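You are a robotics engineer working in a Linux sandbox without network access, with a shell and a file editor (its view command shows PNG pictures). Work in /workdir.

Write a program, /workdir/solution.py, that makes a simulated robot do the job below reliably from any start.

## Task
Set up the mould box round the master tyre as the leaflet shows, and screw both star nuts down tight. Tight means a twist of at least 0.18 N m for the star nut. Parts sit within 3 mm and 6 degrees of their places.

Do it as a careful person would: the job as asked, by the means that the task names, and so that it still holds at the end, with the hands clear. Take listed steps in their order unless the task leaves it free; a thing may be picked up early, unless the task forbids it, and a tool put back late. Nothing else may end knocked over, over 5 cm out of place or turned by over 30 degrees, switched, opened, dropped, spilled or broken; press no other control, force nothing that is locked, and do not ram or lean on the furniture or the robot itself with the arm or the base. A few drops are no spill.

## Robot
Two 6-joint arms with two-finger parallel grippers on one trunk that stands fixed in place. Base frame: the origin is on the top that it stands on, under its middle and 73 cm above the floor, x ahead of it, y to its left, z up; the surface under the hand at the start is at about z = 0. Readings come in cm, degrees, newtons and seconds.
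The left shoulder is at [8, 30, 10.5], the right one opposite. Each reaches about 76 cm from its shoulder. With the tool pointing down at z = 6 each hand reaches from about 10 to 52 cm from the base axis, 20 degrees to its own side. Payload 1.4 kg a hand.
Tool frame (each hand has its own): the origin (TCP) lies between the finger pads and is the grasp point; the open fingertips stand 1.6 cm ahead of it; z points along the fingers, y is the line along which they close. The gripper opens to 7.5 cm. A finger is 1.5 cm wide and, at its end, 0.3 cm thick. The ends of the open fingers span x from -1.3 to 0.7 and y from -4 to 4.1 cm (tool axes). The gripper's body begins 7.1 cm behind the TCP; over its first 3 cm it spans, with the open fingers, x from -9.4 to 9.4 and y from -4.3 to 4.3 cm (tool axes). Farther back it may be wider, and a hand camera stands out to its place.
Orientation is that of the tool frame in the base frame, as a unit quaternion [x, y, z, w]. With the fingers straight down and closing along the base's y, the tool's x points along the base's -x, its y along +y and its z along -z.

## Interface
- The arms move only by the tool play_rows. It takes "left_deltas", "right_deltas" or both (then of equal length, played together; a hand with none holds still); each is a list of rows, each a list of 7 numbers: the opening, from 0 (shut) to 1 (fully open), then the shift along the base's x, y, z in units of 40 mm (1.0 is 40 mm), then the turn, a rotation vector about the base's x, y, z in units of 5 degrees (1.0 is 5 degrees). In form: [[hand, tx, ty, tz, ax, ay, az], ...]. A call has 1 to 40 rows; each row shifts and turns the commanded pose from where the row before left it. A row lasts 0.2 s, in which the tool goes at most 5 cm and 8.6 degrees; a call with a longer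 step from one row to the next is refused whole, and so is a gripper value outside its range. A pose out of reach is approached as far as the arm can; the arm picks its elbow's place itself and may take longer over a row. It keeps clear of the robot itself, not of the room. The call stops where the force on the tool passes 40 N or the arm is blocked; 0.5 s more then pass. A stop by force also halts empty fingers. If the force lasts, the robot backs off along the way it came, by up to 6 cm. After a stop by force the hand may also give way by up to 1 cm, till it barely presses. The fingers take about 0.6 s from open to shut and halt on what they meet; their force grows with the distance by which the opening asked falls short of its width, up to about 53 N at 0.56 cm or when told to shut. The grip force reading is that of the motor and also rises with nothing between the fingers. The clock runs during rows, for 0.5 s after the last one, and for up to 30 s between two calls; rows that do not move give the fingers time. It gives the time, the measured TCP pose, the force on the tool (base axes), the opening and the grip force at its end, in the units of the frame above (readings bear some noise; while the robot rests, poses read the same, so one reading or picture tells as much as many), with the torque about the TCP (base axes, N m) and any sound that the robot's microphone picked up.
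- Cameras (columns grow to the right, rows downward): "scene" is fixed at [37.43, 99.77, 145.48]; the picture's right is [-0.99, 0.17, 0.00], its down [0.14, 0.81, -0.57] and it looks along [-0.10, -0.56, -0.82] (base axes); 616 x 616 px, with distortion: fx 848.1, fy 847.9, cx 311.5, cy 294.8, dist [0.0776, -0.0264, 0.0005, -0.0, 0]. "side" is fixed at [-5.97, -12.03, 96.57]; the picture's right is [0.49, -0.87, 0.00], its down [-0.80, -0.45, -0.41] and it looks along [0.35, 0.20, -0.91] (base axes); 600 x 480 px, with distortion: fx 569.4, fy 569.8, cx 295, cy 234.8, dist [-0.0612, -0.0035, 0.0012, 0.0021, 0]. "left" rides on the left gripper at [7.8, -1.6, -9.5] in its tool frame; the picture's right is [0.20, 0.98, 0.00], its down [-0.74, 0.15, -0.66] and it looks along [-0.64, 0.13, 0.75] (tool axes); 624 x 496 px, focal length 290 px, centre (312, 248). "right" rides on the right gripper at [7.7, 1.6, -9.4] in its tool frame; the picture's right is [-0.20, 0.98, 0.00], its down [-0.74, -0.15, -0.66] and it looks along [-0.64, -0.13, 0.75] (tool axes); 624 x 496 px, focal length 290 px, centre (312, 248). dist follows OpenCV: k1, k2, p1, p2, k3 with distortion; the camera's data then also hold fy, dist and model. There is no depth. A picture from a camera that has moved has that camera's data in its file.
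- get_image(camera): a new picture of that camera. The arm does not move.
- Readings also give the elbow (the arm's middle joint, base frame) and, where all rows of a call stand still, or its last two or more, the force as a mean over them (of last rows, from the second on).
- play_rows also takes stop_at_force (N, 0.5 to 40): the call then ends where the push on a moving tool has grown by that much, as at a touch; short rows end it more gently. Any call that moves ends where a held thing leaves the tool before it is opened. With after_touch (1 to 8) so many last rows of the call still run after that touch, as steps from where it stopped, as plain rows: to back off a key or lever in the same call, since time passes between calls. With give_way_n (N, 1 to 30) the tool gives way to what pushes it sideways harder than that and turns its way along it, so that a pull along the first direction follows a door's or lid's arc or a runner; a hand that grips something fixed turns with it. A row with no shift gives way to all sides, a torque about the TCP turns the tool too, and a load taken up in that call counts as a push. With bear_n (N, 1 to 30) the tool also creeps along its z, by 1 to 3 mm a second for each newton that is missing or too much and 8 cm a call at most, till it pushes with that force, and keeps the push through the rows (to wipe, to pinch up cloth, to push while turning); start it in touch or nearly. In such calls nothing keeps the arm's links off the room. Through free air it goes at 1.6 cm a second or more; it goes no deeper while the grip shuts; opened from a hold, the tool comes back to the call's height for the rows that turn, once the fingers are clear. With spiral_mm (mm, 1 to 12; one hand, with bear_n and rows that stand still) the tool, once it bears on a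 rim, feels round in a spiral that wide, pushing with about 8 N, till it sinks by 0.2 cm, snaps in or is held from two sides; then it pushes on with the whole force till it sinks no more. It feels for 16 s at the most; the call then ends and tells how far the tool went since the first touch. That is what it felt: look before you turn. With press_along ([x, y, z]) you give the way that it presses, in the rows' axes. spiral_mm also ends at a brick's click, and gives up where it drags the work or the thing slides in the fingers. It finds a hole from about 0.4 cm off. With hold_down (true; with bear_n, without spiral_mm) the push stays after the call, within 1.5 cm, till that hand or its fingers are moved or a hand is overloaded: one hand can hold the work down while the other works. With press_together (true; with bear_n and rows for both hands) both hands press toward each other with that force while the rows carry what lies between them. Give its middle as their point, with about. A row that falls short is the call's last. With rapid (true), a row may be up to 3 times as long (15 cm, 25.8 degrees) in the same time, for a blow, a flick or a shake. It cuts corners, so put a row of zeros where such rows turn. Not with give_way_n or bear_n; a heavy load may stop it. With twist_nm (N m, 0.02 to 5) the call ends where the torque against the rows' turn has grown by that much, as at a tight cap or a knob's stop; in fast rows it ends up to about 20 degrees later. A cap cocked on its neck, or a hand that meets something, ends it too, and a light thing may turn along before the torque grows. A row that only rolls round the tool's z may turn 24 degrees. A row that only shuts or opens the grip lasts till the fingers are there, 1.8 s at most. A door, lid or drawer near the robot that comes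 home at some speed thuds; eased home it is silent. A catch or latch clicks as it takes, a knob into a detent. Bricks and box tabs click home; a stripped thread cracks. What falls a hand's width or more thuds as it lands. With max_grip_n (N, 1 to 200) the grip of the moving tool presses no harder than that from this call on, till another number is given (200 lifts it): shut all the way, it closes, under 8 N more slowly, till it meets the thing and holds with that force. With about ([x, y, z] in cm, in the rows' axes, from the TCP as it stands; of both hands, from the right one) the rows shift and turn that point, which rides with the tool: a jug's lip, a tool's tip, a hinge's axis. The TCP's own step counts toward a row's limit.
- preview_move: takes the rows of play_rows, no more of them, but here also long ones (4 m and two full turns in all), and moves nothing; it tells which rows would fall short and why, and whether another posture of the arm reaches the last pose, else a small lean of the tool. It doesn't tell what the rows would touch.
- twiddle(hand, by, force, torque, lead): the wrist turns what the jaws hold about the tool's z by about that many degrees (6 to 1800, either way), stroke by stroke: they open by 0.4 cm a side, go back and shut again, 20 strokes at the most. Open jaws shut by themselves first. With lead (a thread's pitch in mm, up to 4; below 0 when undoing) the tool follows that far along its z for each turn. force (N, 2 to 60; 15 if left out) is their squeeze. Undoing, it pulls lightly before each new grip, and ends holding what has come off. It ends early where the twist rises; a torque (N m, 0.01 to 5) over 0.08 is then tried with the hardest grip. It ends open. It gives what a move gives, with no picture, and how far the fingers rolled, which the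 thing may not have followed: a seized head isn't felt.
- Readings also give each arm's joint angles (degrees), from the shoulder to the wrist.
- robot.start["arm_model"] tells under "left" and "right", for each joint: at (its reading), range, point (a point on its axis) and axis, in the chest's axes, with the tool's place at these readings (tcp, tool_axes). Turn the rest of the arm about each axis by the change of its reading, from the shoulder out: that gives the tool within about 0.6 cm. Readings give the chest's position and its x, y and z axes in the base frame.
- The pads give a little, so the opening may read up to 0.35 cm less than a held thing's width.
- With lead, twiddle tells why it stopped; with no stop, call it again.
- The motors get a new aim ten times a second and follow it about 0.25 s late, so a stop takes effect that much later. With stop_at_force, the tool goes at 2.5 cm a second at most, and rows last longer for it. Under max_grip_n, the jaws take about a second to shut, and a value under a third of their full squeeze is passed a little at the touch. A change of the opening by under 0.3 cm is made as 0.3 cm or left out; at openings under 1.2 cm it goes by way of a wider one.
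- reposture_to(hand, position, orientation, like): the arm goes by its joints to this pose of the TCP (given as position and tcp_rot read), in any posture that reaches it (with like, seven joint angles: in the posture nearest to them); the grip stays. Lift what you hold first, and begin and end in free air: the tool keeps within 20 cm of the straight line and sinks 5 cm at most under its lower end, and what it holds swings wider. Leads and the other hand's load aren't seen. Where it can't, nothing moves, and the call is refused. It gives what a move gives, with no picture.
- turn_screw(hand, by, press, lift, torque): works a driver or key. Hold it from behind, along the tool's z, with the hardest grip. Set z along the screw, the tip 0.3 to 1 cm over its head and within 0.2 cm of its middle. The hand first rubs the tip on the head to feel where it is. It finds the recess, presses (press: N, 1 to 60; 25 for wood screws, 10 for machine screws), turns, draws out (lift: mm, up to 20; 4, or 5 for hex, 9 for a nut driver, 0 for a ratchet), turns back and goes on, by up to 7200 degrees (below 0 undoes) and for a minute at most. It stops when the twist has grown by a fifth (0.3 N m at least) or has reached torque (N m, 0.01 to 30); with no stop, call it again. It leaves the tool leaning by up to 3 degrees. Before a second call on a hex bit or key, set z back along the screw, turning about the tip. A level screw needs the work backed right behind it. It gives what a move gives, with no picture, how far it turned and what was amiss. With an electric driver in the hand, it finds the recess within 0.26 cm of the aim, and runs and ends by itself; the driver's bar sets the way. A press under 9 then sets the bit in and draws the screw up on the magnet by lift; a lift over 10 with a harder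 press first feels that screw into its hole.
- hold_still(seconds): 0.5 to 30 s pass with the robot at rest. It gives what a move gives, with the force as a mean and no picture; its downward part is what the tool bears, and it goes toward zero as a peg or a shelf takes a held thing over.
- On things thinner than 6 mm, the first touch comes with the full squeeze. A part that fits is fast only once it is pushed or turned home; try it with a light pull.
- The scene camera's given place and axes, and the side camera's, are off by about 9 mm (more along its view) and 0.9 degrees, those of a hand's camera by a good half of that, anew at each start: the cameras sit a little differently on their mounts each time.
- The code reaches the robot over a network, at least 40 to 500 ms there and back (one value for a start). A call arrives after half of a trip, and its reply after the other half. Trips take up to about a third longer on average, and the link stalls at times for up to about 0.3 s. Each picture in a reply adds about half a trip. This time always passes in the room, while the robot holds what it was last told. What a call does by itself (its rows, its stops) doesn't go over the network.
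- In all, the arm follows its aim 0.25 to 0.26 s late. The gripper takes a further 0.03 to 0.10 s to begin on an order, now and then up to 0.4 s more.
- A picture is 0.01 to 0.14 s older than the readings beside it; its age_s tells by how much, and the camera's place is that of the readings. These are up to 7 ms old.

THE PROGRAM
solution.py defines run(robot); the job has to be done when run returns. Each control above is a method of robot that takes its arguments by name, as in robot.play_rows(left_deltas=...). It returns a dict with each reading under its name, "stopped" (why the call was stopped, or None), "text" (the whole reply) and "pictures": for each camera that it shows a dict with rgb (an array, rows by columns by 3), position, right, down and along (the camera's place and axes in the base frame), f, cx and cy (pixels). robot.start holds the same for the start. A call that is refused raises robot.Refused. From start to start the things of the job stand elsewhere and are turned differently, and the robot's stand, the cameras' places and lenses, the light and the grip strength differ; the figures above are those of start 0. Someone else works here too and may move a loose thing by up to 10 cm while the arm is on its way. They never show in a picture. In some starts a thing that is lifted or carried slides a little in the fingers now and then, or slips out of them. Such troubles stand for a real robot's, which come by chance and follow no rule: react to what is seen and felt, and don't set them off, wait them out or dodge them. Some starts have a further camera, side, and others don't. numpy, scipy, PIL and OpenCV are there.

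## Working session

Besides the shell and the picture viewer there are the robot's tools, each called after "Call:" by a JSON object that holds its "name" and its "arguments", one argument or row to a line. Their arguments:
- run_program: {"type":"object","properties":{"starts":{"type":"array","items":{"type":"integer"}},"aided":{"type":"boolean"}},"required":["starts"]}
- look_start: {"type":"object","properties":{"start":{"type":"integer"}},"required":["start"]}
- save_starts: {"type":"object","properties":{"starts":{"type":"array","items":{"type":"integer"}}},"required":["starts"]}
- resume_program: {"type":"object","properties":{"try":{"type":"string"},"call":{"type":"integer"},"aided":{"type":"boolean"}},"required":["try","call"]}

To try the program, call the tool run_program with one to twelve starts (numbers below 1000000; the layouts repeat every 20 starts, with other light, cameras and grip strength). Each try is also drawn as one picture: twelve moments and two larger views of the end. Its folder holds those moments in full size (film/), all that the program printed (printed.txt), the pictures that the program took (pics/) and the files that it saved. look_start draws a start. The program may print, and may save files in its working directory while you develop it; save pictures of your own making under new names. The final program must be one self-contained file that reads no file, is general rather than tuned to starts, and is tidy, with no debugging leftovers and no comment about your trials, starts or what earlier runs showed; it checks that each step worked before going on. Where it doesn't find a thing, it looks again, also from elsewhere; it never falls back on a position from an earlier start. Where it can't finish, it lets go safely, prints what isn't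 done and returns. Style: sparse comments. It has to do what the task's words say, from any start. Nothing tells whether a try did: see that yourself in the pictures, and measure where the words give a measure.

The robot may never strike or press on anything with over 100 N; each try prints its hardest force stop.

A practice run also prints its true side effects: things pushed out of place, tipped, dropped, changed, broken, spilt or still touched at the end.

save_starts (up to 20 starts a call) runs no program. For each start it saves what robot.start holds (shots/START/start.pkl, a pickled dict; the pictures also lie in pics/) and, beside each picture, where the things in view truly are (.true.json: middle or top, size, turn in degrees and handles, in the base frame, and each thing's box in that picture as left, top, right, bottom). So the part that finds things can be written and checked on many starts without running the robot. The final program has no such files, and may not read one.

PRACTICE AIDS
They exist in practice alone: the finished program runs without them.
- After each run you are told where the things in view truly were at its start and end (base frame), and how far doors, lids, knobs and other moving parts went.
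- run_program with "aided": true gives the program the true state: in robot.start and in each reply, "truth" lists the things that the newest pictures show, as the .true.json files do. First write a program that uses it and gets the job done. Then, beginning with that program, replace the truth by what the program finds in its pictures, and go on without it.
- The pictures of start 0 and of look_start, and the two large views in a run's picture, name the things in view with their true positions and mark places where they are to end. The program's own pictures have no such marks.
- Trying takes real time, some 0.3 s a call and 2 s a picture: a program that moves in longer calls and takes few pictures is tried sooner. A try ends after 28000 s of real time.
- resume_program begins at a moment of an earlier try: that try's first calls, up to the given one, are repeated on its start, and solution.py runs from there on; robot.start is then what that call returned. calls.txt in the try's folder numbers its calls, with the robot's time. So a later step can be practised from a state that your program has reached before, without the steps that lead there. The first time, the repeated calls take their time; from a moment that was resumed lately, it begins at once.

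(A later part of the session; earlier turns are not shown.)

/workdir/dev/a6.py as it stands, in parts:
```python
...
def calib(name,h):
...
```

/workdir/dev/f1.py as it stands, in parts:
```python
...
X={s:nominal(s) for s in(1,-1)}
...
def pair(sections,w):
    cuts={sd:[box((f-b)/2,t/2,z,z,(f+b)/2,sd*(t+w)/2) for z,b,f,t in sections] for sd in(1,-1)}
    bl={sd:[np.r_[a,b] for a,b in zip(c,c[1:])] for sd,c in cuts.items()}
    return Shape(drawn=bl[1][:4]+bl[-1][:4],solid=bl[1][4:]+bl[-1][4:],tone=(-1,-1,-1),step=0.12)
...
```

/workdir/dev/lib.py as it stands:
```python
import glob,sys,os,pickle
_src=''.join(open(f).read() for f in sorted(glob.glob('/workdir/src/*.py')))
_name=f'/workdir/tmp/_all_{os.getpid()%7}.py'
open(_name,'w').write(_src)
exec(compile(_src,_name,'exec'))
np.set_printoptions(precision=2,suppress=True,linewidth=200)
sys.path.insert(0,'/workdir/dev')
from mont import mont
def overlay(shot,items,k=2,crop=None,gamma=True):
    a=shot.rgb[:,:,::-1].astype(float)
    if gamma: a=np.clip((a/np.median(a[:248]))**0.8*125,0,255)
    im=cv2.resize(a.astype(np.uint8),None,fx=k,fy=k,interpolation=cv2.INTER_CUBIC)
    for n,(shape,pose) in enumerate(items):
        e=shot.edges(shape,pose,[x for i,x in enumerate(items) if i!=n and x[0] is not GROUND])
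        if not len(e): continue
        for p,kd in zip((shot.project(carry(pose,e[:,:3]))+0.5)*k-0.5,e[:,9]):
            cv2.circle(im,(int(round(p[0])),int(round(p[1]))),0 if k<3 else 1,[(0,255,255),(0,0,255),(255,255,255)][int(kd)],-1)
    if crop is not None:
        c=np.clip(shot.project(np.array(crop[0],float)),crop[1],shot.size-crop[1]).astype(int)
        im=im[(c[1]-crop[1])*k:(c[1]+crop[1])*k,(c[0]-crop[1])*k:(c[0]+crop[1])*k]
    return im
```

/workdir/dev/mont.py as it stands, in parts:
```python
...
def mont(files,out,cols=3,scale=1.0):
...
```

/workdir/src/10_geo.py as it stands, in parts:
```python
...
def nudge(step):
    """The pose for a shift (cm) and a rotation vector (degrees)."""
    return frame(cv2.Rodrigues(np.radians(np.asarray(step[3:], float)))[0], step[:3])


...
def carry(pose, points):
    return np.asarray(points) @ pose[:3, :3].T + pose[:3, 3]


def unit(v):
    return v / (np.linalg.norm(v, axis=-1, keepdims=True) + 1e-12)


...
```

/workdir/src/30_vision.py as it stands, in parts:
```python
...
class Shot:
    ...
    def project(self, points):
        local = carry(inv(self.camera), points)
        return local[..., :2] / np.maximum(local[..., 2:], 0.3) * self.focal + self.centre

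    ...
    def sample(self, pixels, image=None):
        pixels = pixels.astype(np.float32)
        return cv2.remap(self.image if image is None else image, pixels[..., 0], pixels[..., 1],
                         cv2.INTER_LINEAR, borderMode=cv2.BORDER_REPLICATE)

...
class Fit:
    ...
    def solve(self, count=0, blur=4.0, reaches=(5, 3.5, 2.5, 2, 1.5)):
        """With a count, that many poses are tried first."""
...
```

```bash
cd /workdir; cat runs/007_start25/solution.py; cat dev/a6.py dev/a3.py dev/mont.py; ls runs/007_start25 shots/0 shots/0/pics; cat shots/0/pics/*scene*.true.json | head -c 3500
```

```text
import sys; sys.path.insert(0,'/workdir/dev')
from base0 import *
def jgo(A,p,R):
    q0=ik(A.h,A.cp,A.cR);q1=ik(A.h,np.array(p,float),R)
    if q1 is None or margin(A.h,p,R)<1: print('no',A.h,p);return False
    n=max(1,int(np.ceil(abs(q1-q0).max()/3.5)));rows=[]
    for t in np.arange(1,n+1)/n:
        P,Q=fk(A.h,q0+(q1-q0)*t)
        rows.append([A.g,*((P-A.cp)/4),*(Rot.from_matrix(Q@A.cR.T).as_rotvec(degrees=True)/5)]);A.cp,A.cR=P,Q
    for i in range(0,n,40): A.rows(rows[i:i+40])
    if np.linalg.norm(A.p-A.cp)>1: print('short',A.h,A.p,A.cp);A.cp=A.p.copy();A.cR=A.R.copy()
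    return True
def aim(h,target,dist,az,el,row=0.42):
    s=SG[h];d=np.array([-0.64,0.13*s,0.75])-row*np.array([-0.74,0.15*s,-0.66]);d/=np.linalg.norm(d)
    R=tool(az,90-el-np.degrees(np.arctan2(-d[0],d[2])))
    return np.array(target)-R@d*dist-R@[7.8,-1.6*s,-9.5],R
def run(robot):
    log=[]; L=Arm(robot,'left',log); R=Arm(robot,'right',log)
    c=np.array([t['centre'] for t in robot.start['truth'] if t['name']=='mould base plate'][0]); c[2]=0
    def snap():
        R.pic('carve'); log[-1].update(lp=L.p,lR=L.R)
    L.go([34,28,17],tool(0,15));R.go([34,-28,17],tool(0,15))
    R.g=0
    for tgt,dist,az,el in(([30,8,16],24,85,5),([30,8,14],24,85,-5),([30,8,16],24,55,5)) if c[0]>35 and c[1]<10 else ():
        if not jgo(R,*aim('right',tgt,dist,az,el)): continue
        for yaw,tilt in((0,0),(-30,0),(-60,0),(-90,0),(-120,0),(-135,0),(-75,0),(-105,0),(-90,45),(-90,-40),(0,50),(30,5),(70,5)):
            if jgo(L,[30,10,13],tool(yaw,tilt)): snap()
    jgo(L,[30,28,17],tool(0,15));jgo(R,[30,-28,17],tool(0,15))
    R.g=1
    for t in robot.start['truth']:
        A=R if t['centre'][1]<-5 else L
        if t['name'] in('master tyre','pouring bar','star nut') and (t['centre'][0]<45 or t['tilt']>45):
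            for az,el,d in((0,75,19),(60,65,17),(100,65,17),(-30,60,18),(0,45,17),(50,40,18),(-40,40,18)):
                p,Q=aim(A.h,t['centre'],d,-az*SG[A.h],el)
                if p[2]>(7 if t['centre'][0]<45 else 4) and (t['centre'][0]<45 or az<70) and jgo(A,p+[0,0,4],Q): jgo(A,p,Q); A.pic(t['name']); jgo(A,p+[0,0,4],Q)
            jgo(A,[30,28*SG[A.h],17],tool(0,15))
    pickle.dump(dict(log=log,c=c),open('log.pkl','wb'))
from a5 import *
S6=np.array([1,1,1,.01745,.01745,.01745])
def calib(name,h):
    O=pickle.load(open(f'/workdir/tmp/{name}_T.pkl','rb'))
    V=[e for e in O if e['h']==h and e['f']>0.5 and e['tag']=='cal']
    X0=np.linalg.inv(T_(V[0]['R'],V[0]['p']))@camT(V[0])
    def toolT(x,p,R):
        p,R=fk(h,ik(h,p,R)+x[:6]);return ex(x[12:18]*S6)@T_(R,p)
    def res(x):
        out=[lg(np.linalg.inv(toolT(x,e['p'],e['R'])@X0@ex(x[6:12]*S6)@np.linalg.inv(X0))@e['T']@np.linalg.inv(X0))/S6/[.07,.07,.07,.15,.15,.15] for e in V]
        return np.r_[np.ravel(out),x/np.r_[[2]*6,[.3]*3,[.4]*3,[1]*6]]
    r=least_squares(res,np.zeros(18),loss="cauchy");x=r.x
    print(h,x,np.std(r.fun[:-18].reshape(-1,6),0))
    return (lambda p,R:toolT(x,p,R)),X0@ex(x[6:12]*S6),X0
if __name__=='__main__':
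    fl,Xl,_=calib('005_start25','left');fr,Xr,_=calib('005_start25','right')
    D=pickle.load(open('/workdir/runs/007_start25/log.pkl','rb'))
    V=[e for e in D['log'] if e['tag']=='carve']
    res=0.1
    xs,ys,zs=np.arange(-13,12,res),np.arange(-8,8,res),np.arange(-19,3,res)
    P=np.stack(np.meshgrid(xs,ys,zs,indexing='ij'),-1).reshape(-1,3).astype(np.float32);cnt=np.zeros(len(P),np.uint8)
    for e in V:
        T=np.linalg.inv(fl(e['lp'],e['lR']))@fr(e['p'],e['R'])@Xr
        im=e['rgb'].astype(float);free=(im.max(2)>75)|(im[...,1]-im[...,0]>12)
        u=proj(T.astype(np.float32),P).round().astype(int);ok=(u[:,0]>=0)&(u[:,0]<624)&(u[:,1]>=0)&(u[:,1]<496)
        cnt[ok]+=free[u[ok,1],u[ok,0]]
    O=(cnt<=2).reshape(len(xs),len(ys),len(zs))
    for z in np.r_[np.arange(1.8,-7.5,-0.5),np.arange(-8,-19,-1)]:
        k=int(round((z+19)/res));s=''
        for nm,m in(('y+',(ys>1)[None]&(xs<4)[:,None]),('y-',(ys<-1)[None]&(xs<4)[:,None]),('cam',(xs>4)[:,None]&(ys<9)[None])):
            i,j=np.nonzero(O[:,:,k]&m)
            if len(i): s+=f' {nm} x[{xs[i.min()]:.1f},{xs[i.max()]:.1f}] y[{ys[j.min()]:.1f},{ys[j.max()]:.1f}]'
        print(round(z,1),s)
    ims=[O.sum(1).T,O.sum(0).T]
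    ims=[cv2.resize(np.clip(i*3+(i>0)*80,0,255).astype(np.uint8),None,fx=3,fy=3,interpolation=0) for i in ims]
    sl=np.hstack([cv2.resize(O[:,:,int(round((z+19)/res))].astype(np.uint8)*255,None,fx=1.5,fy=1.5,interpolation=0) for z in(0,-2,-4,-6,-8)])
    top=np.hstack(ims);M=np.zeros((top.shape[0]+sl.shape[0],max(top.shape[1],sl.shape[1])),np.uint8);M[:len(top),:top.shape[1]]=top;M[len(top):,:sl.shape[1]]=sl
    cv2.imwrite('/workdir/tmp/m.png',M)
from ed import *
import pickle,sys
from scipy.sparse import lil_matrix
from mont import mont
G=dict(zp=2.7,gx=4.05,gy=5.65,ix=3.35,iy=4.95,sy=7.2,rs=0.28,rt=0.3,mat=16,lx=5.75,ly=22,lhx=5.3,lhy=7.1,sx=5.75,sy2=-30.5,shx=5.3,shy=4.8,zr=2.7,zw=5.7,wt=0.3,pitch=2.0,gx0=0,gy0=0,rp=0.3)
def cyl(T,c,r,z0,z1,n=10):
    d=np.array(c[:2])-T[:2,3];D=np.linalg.norm(d);d/=D;k=min(r/D,.9);out=[]
    for s in(1,-1):
        p=np.array(c[:2])+r*(s*np.array([-d[1],d[0]])*np.sqrt(1-k*k)-d*k)
        out.append(np.c_[np.tile(p,(n,1)),np.linspace(z0,z1,n),np.tile([0,0,1],(n,1))])
    return np.vstack(out)
def R4(hx,hy,z,c,n):
    p=np.array([(c[0]+i*hx,c[1]+j*hy,z) for i,j in((-1,-1),(1,-1),(1,1),(-1,1))]);s=np.linspace(.06,.94,n)[:,None]
    return np.vstack([np.c_[p[i]+s*(p[(i+1)%4]-p[i]),np.tile((p[(i+1)%4]-p[i])/np.linalg.norm(p[(i+1)%4]-p[i]),(n,1))] for i in range(4)])
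def model(g,T,c):
    E=[R4(5.8,8.8,g['zp'],c,25),R4(g['gx'],g['gy'],g['zp'],c,12),R4(g['ix'],g['iy'],g['zp'],c,12)]
    for s in(1,-1): E+=[cyl(T,c+[0,s*g['sy'],0],g['rs'],3.3,7),cyl(T,c+[0,s*g['sy'],0],g['rt'],7.7,8.5,4)]
    E+=[seg(c+[-g['mat'],-30,.9],c+[-g['mat'],30,.9],1.5)]
    E+=[R4(g['lhx'],g['lhy'],g['zr'],c+[g['lx'],g['ly'],0],12),R4(g['shx'],g['shy'],g['zr'],c+[g['sx'],g['sy2'],0],12)]
    for x in(2.5,9): E+=[R4(g['wt'],5.6,g['zw'],c+[x,22,0],8),R4(g['wt'],3.35,g['zw'],c+[x,-30.5,0],8)]
    return np.vstack(E)
def grid(g,c):
    E=[]
    for i in range(-7,8):
        for j in range(-16,17):
            if (abs(i)<5 and abs(j)<7) or (i>=-1 and abs(j)>5): continue
            E+=[[c[0]+g['gx0']+i*g['pitch'],c[1]+2*j+1,.9,0,1,0],[c[0]+2*i+1,c[1]+g['gy0']+j*g['pitch'],.9,1,0,0]]
    return np.array(E)
def ridge(img,u,n,t,L):
    s=np.arange(-L-2,L+2.01,0.5);g=0
    for k in np.arange(-6,6.1,1):
        P=(u[:,None]+s[None,:,None]*n[:,None]+k*t[:,None]).astype(np.float32)
        g=g+cv2.remap(img,P[...,0],P[...,1],cv2.INTER_LINEAR,borderMode=cv2.BORDER_REPLICATE).mean(2)/13
    d=g[:,4:-4]-0.5*(g[:,8:]+g[:,:-8]);s=s[4:-4];i=d[:,1:-1].argmax(1)+1;r=np.arange(len(u));a,b,c=d[r,i-1],d[r,i],d[r,i+1]
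    ok=(u[:,0]>8)&(u[:,0]<615)&(u[:,1]>8)&(u[:,1]<230)&(b>=a)&(b>=c)&(np.ptp(g,axis=1)<15)
    return s[i]+0.25*(a-c)/np.minimum(a-2*b+c,-1e-6),b*ok
if __name__=='__main__':
  V=[]
  for name in('005_start25','005_start3'):
    D=pickle.load(open(f'/workdir/tmp/{name}.pkl','rb'))
    for e in D['log']:
        if e['tag']=='cal' and (e['h']=='right' or name[-1]=='5'):
            e['c']=D['c'];e['img']=prep(e['rgb']);e['T']=T_(np.eye(3),[0,0,0.3])@e['T'];V.append(e)
  V=V[::2];keys=list(G);x=np.array([G[k] for k in keys],float)
  for L in(4,3,2,1.5):
    g=dict(zip(keys,x));M=[]
    for e in V:
        E=model(g,e['T'],e['c']);u,n,t=normals(e['T'],E);off,st=search(e['img'],u,n,t,L);ok=(st>5)&(u[:,1]<260)
        E=grid(g,e['c']);u2,n2,t2=normals(e['T'],E);off2,st2=ridge(e['img'],u2,n2,t2,L);ok2=st2>1
        M.append((np.r_[ok,ok2],np.r_[u+n*off[:,None],u2+n2*off2[:,None]],np.r_[n,n2]))
    def res1(xg,e,m,d):
        g=dict(zip(keys,xg));T=e['T']@ex(d)
        return ((proj(T,np.r_[model(g,T,e['c']),grid(g,e['c'])][m[0],:3])-m[1][m[0]])*m[2][m[0]]).sum(1)
    Js=[]
    for e,m in zip(V,M):
        r=res1(x,e,m,np.zeros(6))
        Js.append((r,np.array([(res1(x+1e-4*v,e,m,np.zeros(6))-r)/1e-4 for v in np.eye(len(x))]).T,np.array([(res1(x,e,m,1e-5*v)-r)/1e-5 for v in np.eye(6)]).T))
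    dx=np.zeros(len(x));dp=np.zeros((len(V),6))
    for it in range(12):
        H=np.eye(len(x))*1e-1;b=np.zeros(len(x));S=[]
        for k,(r,A,B) in enumerate(Js):
            w=1/(1+((r+A@dx+B@dp[k])/(L/6))**2);iB=np.linalg.inv(B.T@(B*w[:,None]));C=A.T@(B*w[:,None])
            H+=A.T@(A*w[:,None])-C@iB@C.T;b+=A.T@(w*r)-C@iB@(B.T@(w*r));S.append((iB,C,B.T@(w*r)))
        dx=-np.linalg.solve(H,b);dp=np.array([-iB@(bb+C.T@dx) for iB,C,bb in S])
    x+=dx
    for e,d in zip(V,dp): e['T']=e['T']@ex(d)
    print(L,{k:round(float(v),3) for k,v in zip(keys,x)})
  g=dict(zip(keys,x))
  mont([draw(e['rgb'],e['T'],np.r_[model(g,e['T'],e['c']),grid(g,e['c'])],2)[:560] for e in (V[2],V[8],V[20],V[23])],'/workdir/tmp/m.png',2,0.8)
  for e in V: del e['img']
  pickle.dump(V,open('/workdir/tmp/V.pkl','wb'))
import sys,cv2,numpy as np,glob,os
def mont(files,out,cols=3,scale=1.0):
    ims=[]
    for f in files:
        im=cv2.imread(f) if isinstance(f,str) else f
        if scale!=1: im=cv2.resize(im,None,fx=scale,fy=scale,interpolation=cv2.INTER_CUBIC if scale>1 else cv2.INTER_AREA)
        im=im.copy()
        if isinstance(f,str): cv2.putText(im,os.path.basename(f)[:-4],(4,16),0,0.5,(0,255,255),1)
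        ims.append(im)
    H=max(i.shape[0] for i in ims);W=max(i.shape[1] for i in ims)
    rows=(len(ims)+cols-1)//cols
    M=np.zeros((rows*H,cols*W,3),np.uint8)
    for k,i in enumerate(ims): M[k//cols*H:k//cols*H+i.shape[0],k%cols*W:k%cols*W+i.shape[1]]=i
    cv2.imwrite(out,M)
if __name__=='__main__':
    mont(sys.argv[3:],'/workdir/tmp/m.png',int(sys.argv[1]),float(sys.argv[2]))
runs/007_start25:
calls.txt
film
film.png
log.pkl
pics
printed.txt
solution.py

shots/0:
pics
start.pkl

shots/0/pics:
000_left.json
000_left.png
000_left.true.json
000_right.json
000_right.png
000_right.true.json
000_scene.json
000_scene.png
000_scene.true.json
000_side.json
000_side.png
000_side.true.json
{"time_s": 0.0, "things": [{"name": "master tyre", "centre": [22.5, 24.4, 1.8], "size": [4.6, 4.6, 1.7], "yaw": 23.0, "tilt": 0, "foot_top_z": [0.9, 2.6], "box": [301, 383, 327, 409]}, {"name": "long mould wall", "centre": [33.7, 32.3, 3.3], "size": [11.2, 0.6, 4.8], "yaw": -90.0, "tilt": 0, "foot_top_z": [0.9, 5.7], "box": [255, 405, 267, 469]}, {"name": "short mould wall", "centre": [33.7, -20.2, 3.3], "size": [6.7, 0.6, 4.8], "yaw": -90.0, "tilt": 0, "foot_top_z": [0.9, 5.7], "box": [225, 203, 232, 235]}, {"name": "long mould wall", "centre": [40.2, 32.3, 3.3], "size": [11.2, 0.6, 4.8], "yaw": -90.0, "tilt": 0, "foot_top_z": [0.9, 5.7], "box": [222, 434, 231, 474]}, {"name": "short mould wall", "centre": [40.2, -20.2, 3.3], "size": [6.7, 0.6, 4.8], "yaw": -90.0, "tilt": 0, "foot_top_z": [0.9, 5.7], "box": [195, 206, 203, 239]}, {"name": "pouring bar", "centre": [36.2, -8.2, 3.1], "size": [16.8, 3.8, 2.5], "yaw": 0.0, "tilt": 0, "foot_top_z": [1.8, 4.3], "box": [183, 255, 265, 282]}, {"name": "star nut", "centre": [29.0, -3.2, 1.7], "size": [2.7, 2.5, 1.6], "yaw": -19.0, "tilt": 0, "foot_top_z":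 [0.9, 2.5], "box": [255, 278, 267, 291]}, {"name": "star nut", "centre": [21.9, -19.9, 1.7], "size": [2.7, 2.5, 1.6], "yaw": -81.0, "tilt": 0, "foot_top_z": [0.9, 2.5], "box": [277, 214, 289, 225]}, {"name": "mould base plate", "centre": [31.2, 10.3, 4.9], "size": [17.6, 11.6, 7.9], "yaw": -90.0, "tilt": 0, "foot_top_z": [0.9, 8.8], "box": [227, 290, 295, 384]}, {"name": "mould project board", "centre": [31.2, 10.3, 1.4], "size": [76.0, 32.0, 2.7], "yaw": -90.0, "tilt": 0, "foot_top_z": [0.0, 2.7], "box": [165, 193, 378, 543]}, {"name": "yellow resin bottle", "centre": [62.7, -32.7, 6.3], "size": [5.2, 5.2, 12.5], "yaw": -98.0, "tilt": 0, "foot_top_z": [0.0, 12.5]}, {"name": "teal resin bottle", "centre": [59.7, -42.2, 6.3], "size": [5.2, 5.2, 12.5], "yaw": -118.0, "tilt": 0, "foot_top_z": [0.0, 12.5], "box": [112, 146, 118, 176]}, {"name": "mould leaflet", "centre": [57.8, 9.5, 13.3], "size": [42.0, 19.3, 26.5], "yaw": -88.0, "tilt": 0, "foot_top_z": [0.0, 26.5], "box": [116, 234, 186, 458]}, {"name": "silicone tub", "centre": [59.7, 59.3, 5.0], "size": [10.0, 10.0, 10.0], "yaw": -76.0, "tilt": 0, "foot_top_z": [0.0, 10.0], "box": [132, 575, 155, 620]}]}
```

View /workdir/start0/pics/000_scene.png

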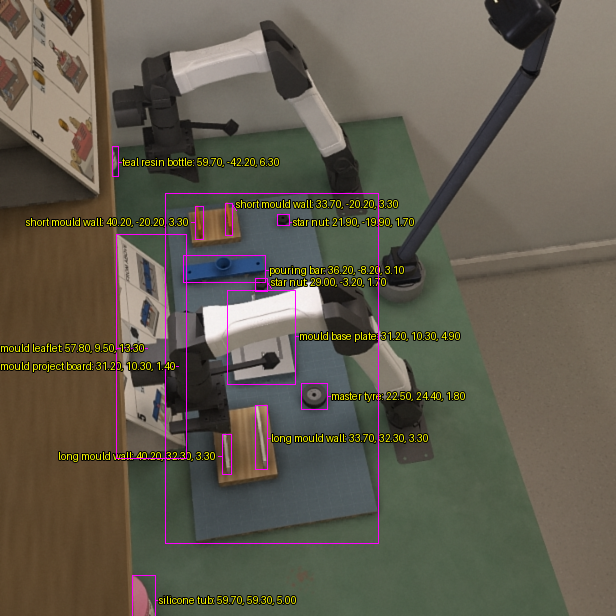

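View /workdir/tmp/m.png

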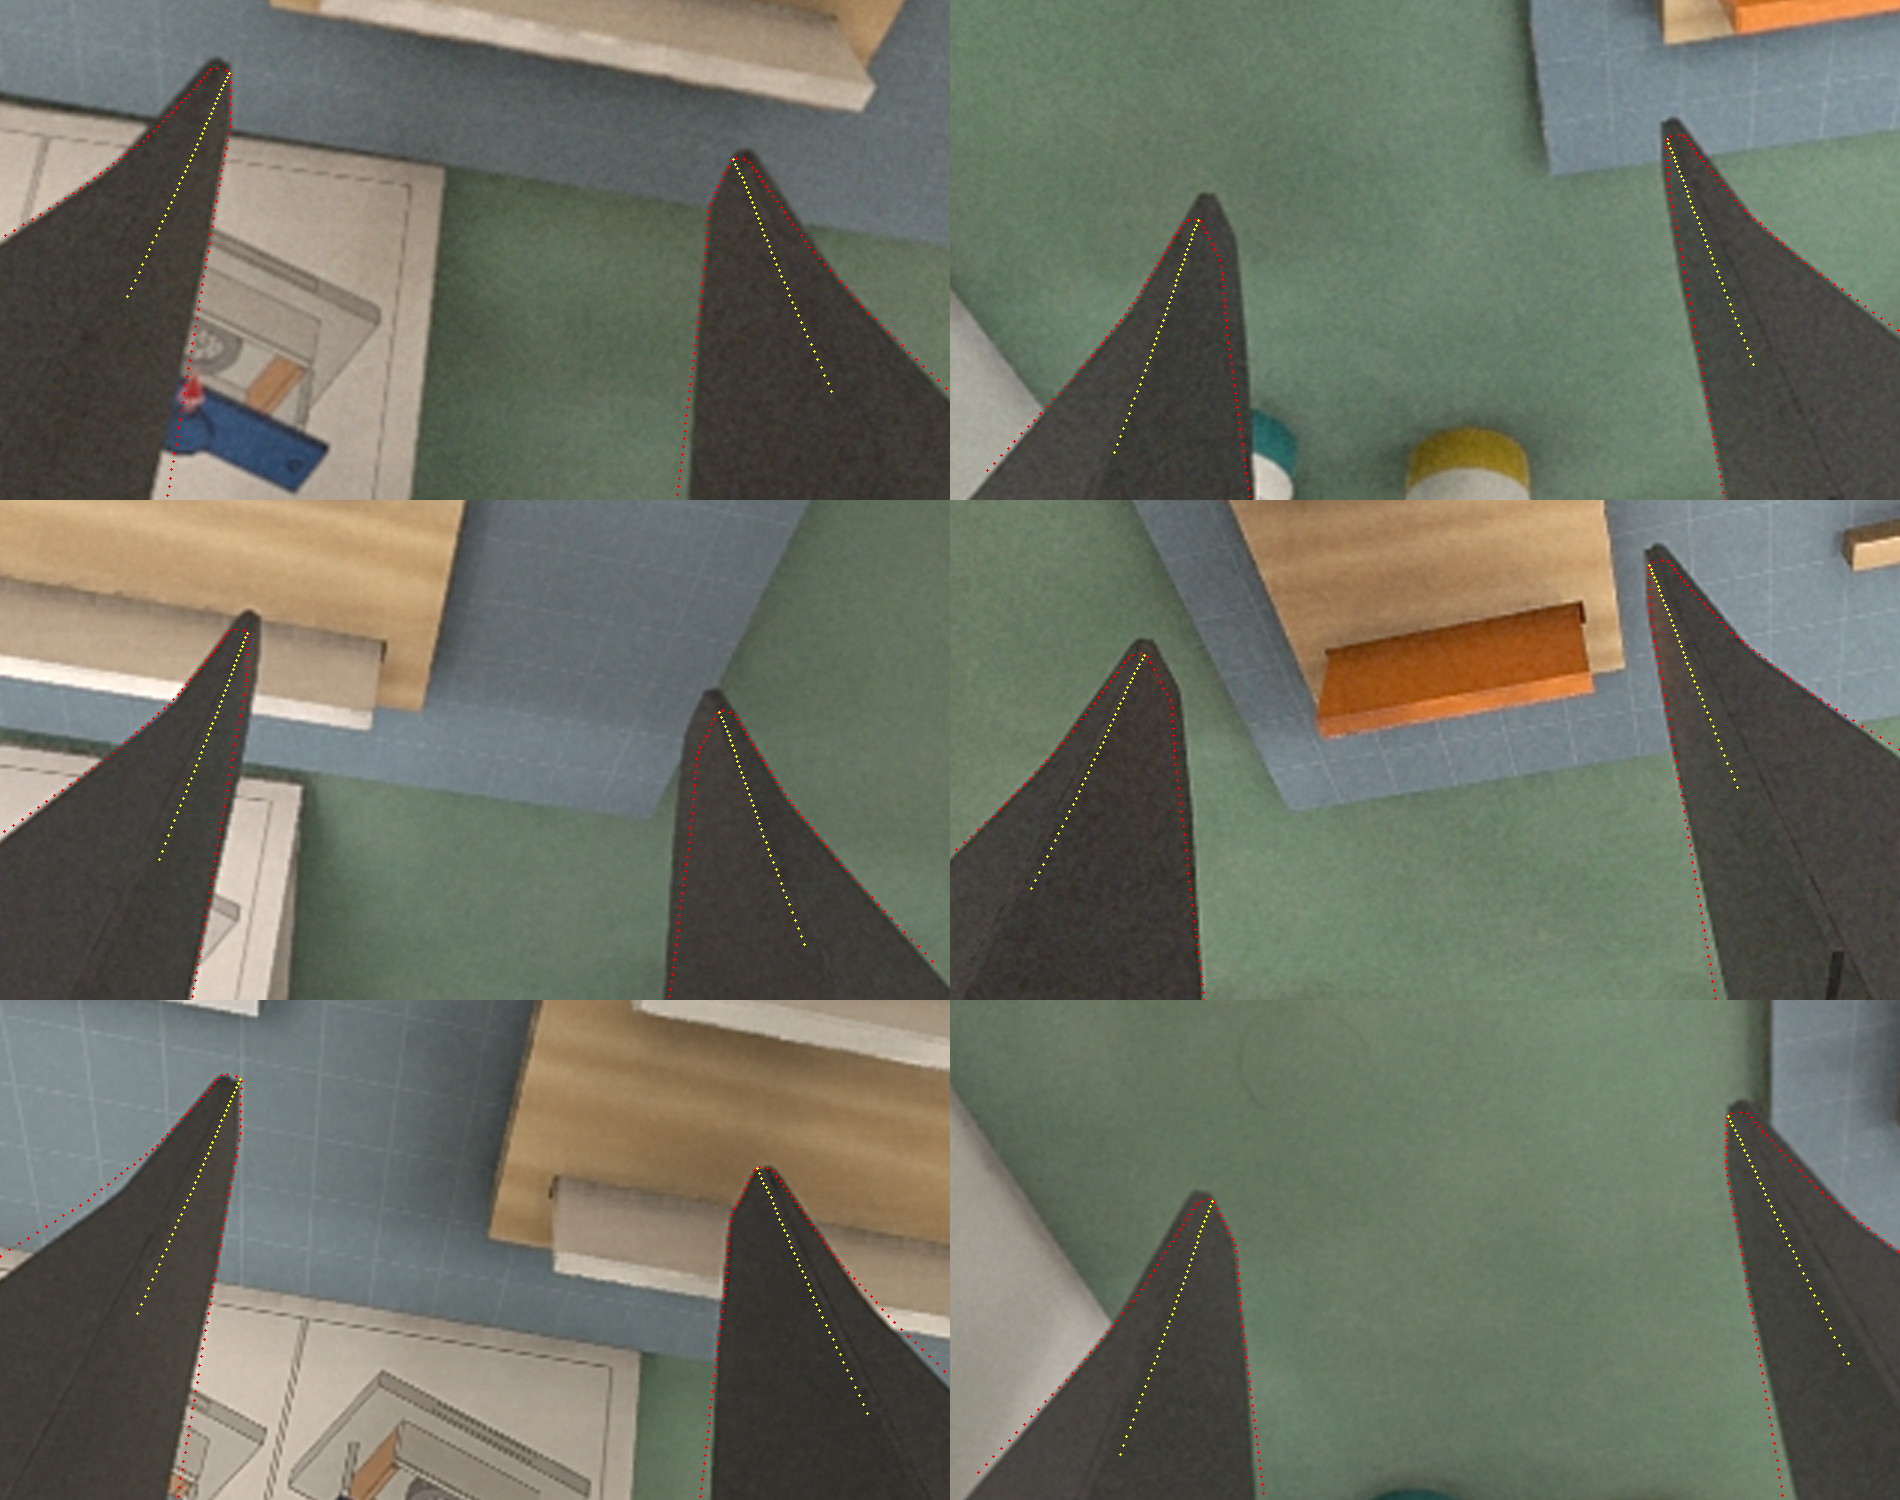

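```bash
cd /workdir/dev; cat > f2.py <<'E'
from f1 import *
S=pickle.load(open('/workdir/tmp/S.pkl','rb'))
# params per finger: 5 sections (z,back,front,thick)
base=np.array([(1.6,-0.55,0.45,0.25),(0.8,-1.1,0.5,0.35),(-0.3,-2.2,0.52,0.55),(-1.4,-3.3,0.56,0.8),(-3.2,-5.1,0.65,1.7),(-4.7,-7.5,1.1,2.4)])
def blocks(P,w):
    out=[]
    for sd,sec in zip((1,-1),P):
        c=[box((f-b)/2,t/2,z,z,(f+b)/2,sd*(t+w)/2)[::2] for z,b,f,t in sec]
        out+=[np.r_[a,b] for a,b in zip(c,c[1:])]
    return out
def sdist(shot,P,w,step,side,pts):
    T=X[side]@nudge(step)@inv(X[side]);d=np.full(len(pts),1e9)
    for b in blocks(P,w):
        u=shot.project(carry(T,b));h=u[cv2.convexHull(u.astype(np.float32),returnPoints=False)[:,0]]
        e=unit(np.roll(h,-1,0)-h);n=e[:,::-1]*(1,-1);n*=np.sign(((h-h.mean(0))*n).sum(1))[:,None]
        d=np.minimum(d,(pts@n.T-(h*n).sum(1)).max(1))
    return d
def contour(shot,P,w,step,side,reach):
    g=cv2.GaussianBlur(shot.rgb.astype(np.float32),(0,0),0.8)
    T=X[side]@nudge(step)@inv(X[side]);m=np.zeros((496,624),np.uint8)
    for b in blocks(P,w): cv2.fillConvexPoly(m,cv2.convexHull(shot.project(carry(T,b)).round().astype(np.int32)),1)
    top=np.nonzero(m.any(1))[0].min()
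    dist=cv2.distanceTransform(1-m,cv2.DIST_L2,5)-cv2.distanceTransform(m,cv2.DIST_L2,5);dist=cv2.GaussianBlur(dist,(0,0),1.5)
    c=np.vstack(cv2.findContours(m,cv2.RETR_LIST,cv2.CHAIN_APPROX_NONE)[0])[:,0];c=c[(c[:,1]<top+125)&(c[:,0]>15)&(c[:,0]<609)]
    c=c[(np.arange(len(c))%2==0)]
    n=unit(np.c_[cv2.Sobel(dist,5,1,0)[c[:,1],c[:,0]],cv2.Sobel(dist,5,0,1)[c[:,1],c[:,0]]])
    s=np.arange(-reach-1,reach+1.1,.5);L=shot.sample(c[:,None]+s[:,None]*n[:,None],g)
    d=(L[:,4:]-L[:,:-4]).mean(2)/ (L[:,:-4].mean(2)+10);s=s[2:-2];i=d[:,1:-1].argmax(1)+1;r=np.arange(len(c));a,b,cc=d[r,i-1],d[r,i],d[r,i+1]
    ok=(b>0.12)&(b>=a)&(b>=cc)
    return (c+(s[i]+0.25*(a-cc)/np.minimum(a-2*b+cc,-1e-6))[:,None]*n)[ok]
if __name__=='__main__':
  for sym in(True,):
    def mk(x): return [x[:24].reshape(6,4)]*2 if sym else x.reshape(2,6,4)
    x0=base.ravel().copy() if sym else np.r_[base.ravel(),base.ravel()];x=x0.copy()
    sig=np.tile([.3,.3,.2,.2],len(x)//4)*1.;sig[0::24]=0.02
    steps=S[:,:6].copy();steps[80:]=0 if False else steps[80:]
    Pr=1/np.array([.3,.3,.3,.35,.35,.35])**2
    for reach in(8,6,5,4,3,2.5,2.5,2.5):
        Js=[]
        for (side,g),st in zip(groups,steps):
            R_,A,B=[],[],[]
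            for shot,w in (g if reach<6 else g[:1]):
                pts=contour(shot,mk(x),w,st,side,reach);r=sdist(shot,mk(x),w,st,side,pts);R_.append(r)
                A.append(np.array([(sdist(shot,mk(x+1e-3*v),w,st,side,pts)-r)/1e-3 for v in np.eye(len(x))]).T)
                B.append(np.array([(sdist(shot,mk(x),w,st+1e-3*v,side,pts)-r)/1e-3 for v in np.eye(6)]).T)
            Js.append((np.concatenate(R_),np.vstack(A),np.vstack(B)))
        dx=np.zeros(len(x));dp=np.zeros((len(Js),6))
        for it in range(6):
            H=np.diag(1/sig**2);b=(x-x0)/sig**2;Q=[]
            for k,(r,A,B) in enumerate(Js):
                w=1/(1+((r+A@dx+B@dp[k])/(reach/4))**2)/(reach/2)**2;iB=np.linalg.inv(B.T@(B*w[:,None])+np.diag(Pr));C=A.T@(B*w[:,None]);bb=B.T@(w*r)+Pr*steps[k]
                H=H+A.T@(A*w[:,None])-C@iB@C.T;b=b+A.T@(w*r)-C@iB@bb;Q.append((iB,C,bb))
            dx=-np.linalg.solve(H+np.eye(len(x))*30,b);dp=np.array([-iB@(bb+C.T@dx) for iB,C,bb in Q])
        x+=dx;steps+=dp
        print(reach,np.median(abs(np.concatenate([j[0] for j in Js]))),steps[::2].mean(0),steps[1::2].mean(0),steps.std(0))
    print(np.round(mk(x)[0],3).tolist(),np.round(mk(x)[1],3).tolist());print(steps[80:])
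    pickle.dump((mk(x),steps),open('/workdir/tmp/F.pkl','wb'))
    ims=[]
    for (side,g),st in list(zip(groups,steps))[:4]:
        shot,w=g[0];sh=pair(mk(x)[0],w);ims.append(overlay(shot,[(sh,X[side]@nudge(st)@inv(X[side]))],3)[500:1000,450:1400])
    mont(ims,'/workdir/tmp/m.png',2,0.8)
E
time python f2.py
```

```text
[7.76, -1.626, -9.415, -34.376, -27.923, 74.707] [0.06 0.05 0.06 0.06 0.08 0.06]
[7.775, 1.615, -9.396, -29.458, -36.265, 96.805] [0.09 0.05 0.13 0.07 0.07 0.07]
8 1.4159178137970798 [ 0.03  0.03 -0.03 -0.02  0.01  0.1 ] [ 0.04 -0.06 -0.05 -0.01 -0.02 -0.13] [0.31 0.32 0.56 0.12 0.11 0.18]
6 0.4332182914525191 [ 0.02  0.02 -0.01 -0.03  0.03  0.14] [ 0.04 -0.07 -0.02 -0.01 -0.04 -0.16] [0.31 0.32 0.61 0.13 0.12 0.22]
5 0.3110596085907318 [ 0.03  0.02 -0.01 -0.02  0.01  0.1 ] [ 0.04 -0.07 -0.02 -0.01 -0.02 -0.12] [0.31 0.33 0.63 0.15 0.13 0.23]
4 0.2470993202701237 [ 0.04  0.01 -0.   -0.01 -0.01  0.09] [ 0.03 -0.08 -0.02 -0.01 -0.01 -0.1 ] [0.31 0.33 0.64 0.17 0.15 0.23]
3 0.21354238824469007 [ 0.05  0.02 -0.   -0.   -0.06  0.07] [ 0.02 -0.07 -0.02  0.    0.02 -0.09] [0.32 0.33 0.64 0.2  0.16 0.24]
2.5 0.19359122001544904 [ 0.06  0.02  0.    0.   -0.1   0.05] [ 0.01 -0.07 -0.01  0.02  0.05 -0.07] [0.32 0.34 0.64 0.22 0.18 0.24]
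2.5 0.18265983229528615 [ 0.06  0.02  0.    0.01 -0.1   0.04] [ 0.01 -0.07 -0.02  0.02  0.06 -0.06] [0.32 0.34 0.64 0.22 0.18 0.24]
2.5 0.18183906850714493 [ 0.06  0.03 -0.    0.01 -0.11  0.03] [ 0.01 -0.06 -0.02  0.02  0.06 -0.05] [0.32 0.34 0.64 0.23 0.18 0.23]
[[1.612, -0.502, 0.543, 0.258], [0.923, -1.162, 0.614, 0.335], [-0.338, -2.166, 0.584, 0.58], [-1.139, -2.666, 0.604, 0.716], [-4.146, -3.598, 0.599, 1.982], [-4.702, -7.5, 0.852, 2.592]] [[1.612, -0.502, 0.543, 0.258], [0.923, -1.162, 0.614, 0.335], [-0.338, -2.166, 0.584, 0.58], [-1.139, -2.666, 0.604, 0.716], [-4.146, -3.598, 0.599, 1.982], [-4.702, -7.5, 0.852, 2.592]]
[[-0.39  0.02 -0.2  -0.43 -0.19  0.53]
 [-0.04  0.16  0.02  0.1   0.17  0.29]
 [-0.26 -0.08 -1.2   0.45  0.47 -0.16]
 [ 0.26  0.44  0.37 -0.17 -0.13  0.02]]
real	0m23.796s
user	0m23.246s
sys	0m0.882s
```

```bash
cd /workdir/dev; python -c "
from a6 import *
for n in('005_start25','005_start3'):
  for h in('left','right'): calib(n,h)
" 2>&1 | tail -12
```

```text
left [-0.52 -0.17  1.2   2.45 -1.3   2.47  0.49  0.09  0.08  0.29 -0.03 -0.19  1.45  0.38 -0.33  0.42 -0.52 -0.09] [1.16 7.13 3.69 5.48 2.74 1.  ]
right [-0.39  0.33 -0.01 -1.22 -2.07 -0.51 -0.06 -0.22 -0.15 -0.07 -0.37 -0.24 -0.41 -0.27 -0.31 -0.71 -0.56 -0.34] [0.6  0.87 0.53 0.61 0.49 1.1 ]
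left [ 0.24 -0.51  1.05  1.78  2.36 -0.12  0.17  0.14  1.15 -0.53  0.06 -0.01  0.87 -0.03 -0.07  0.37 -0.18 -0.36] [20.43 26.91 28.51 54.98 31.37 15.76]
right [-0.34  0.29 -0.35 -1.56 -2.49 -1.85 -0.37 -0.39 -0.64 -0.05  0.15  0.15 -0.53 -0.31 -0.64 -0.85 -0.76 -0.38] [4.72 2.61 2.45 4.05 7.87 1.64]
```

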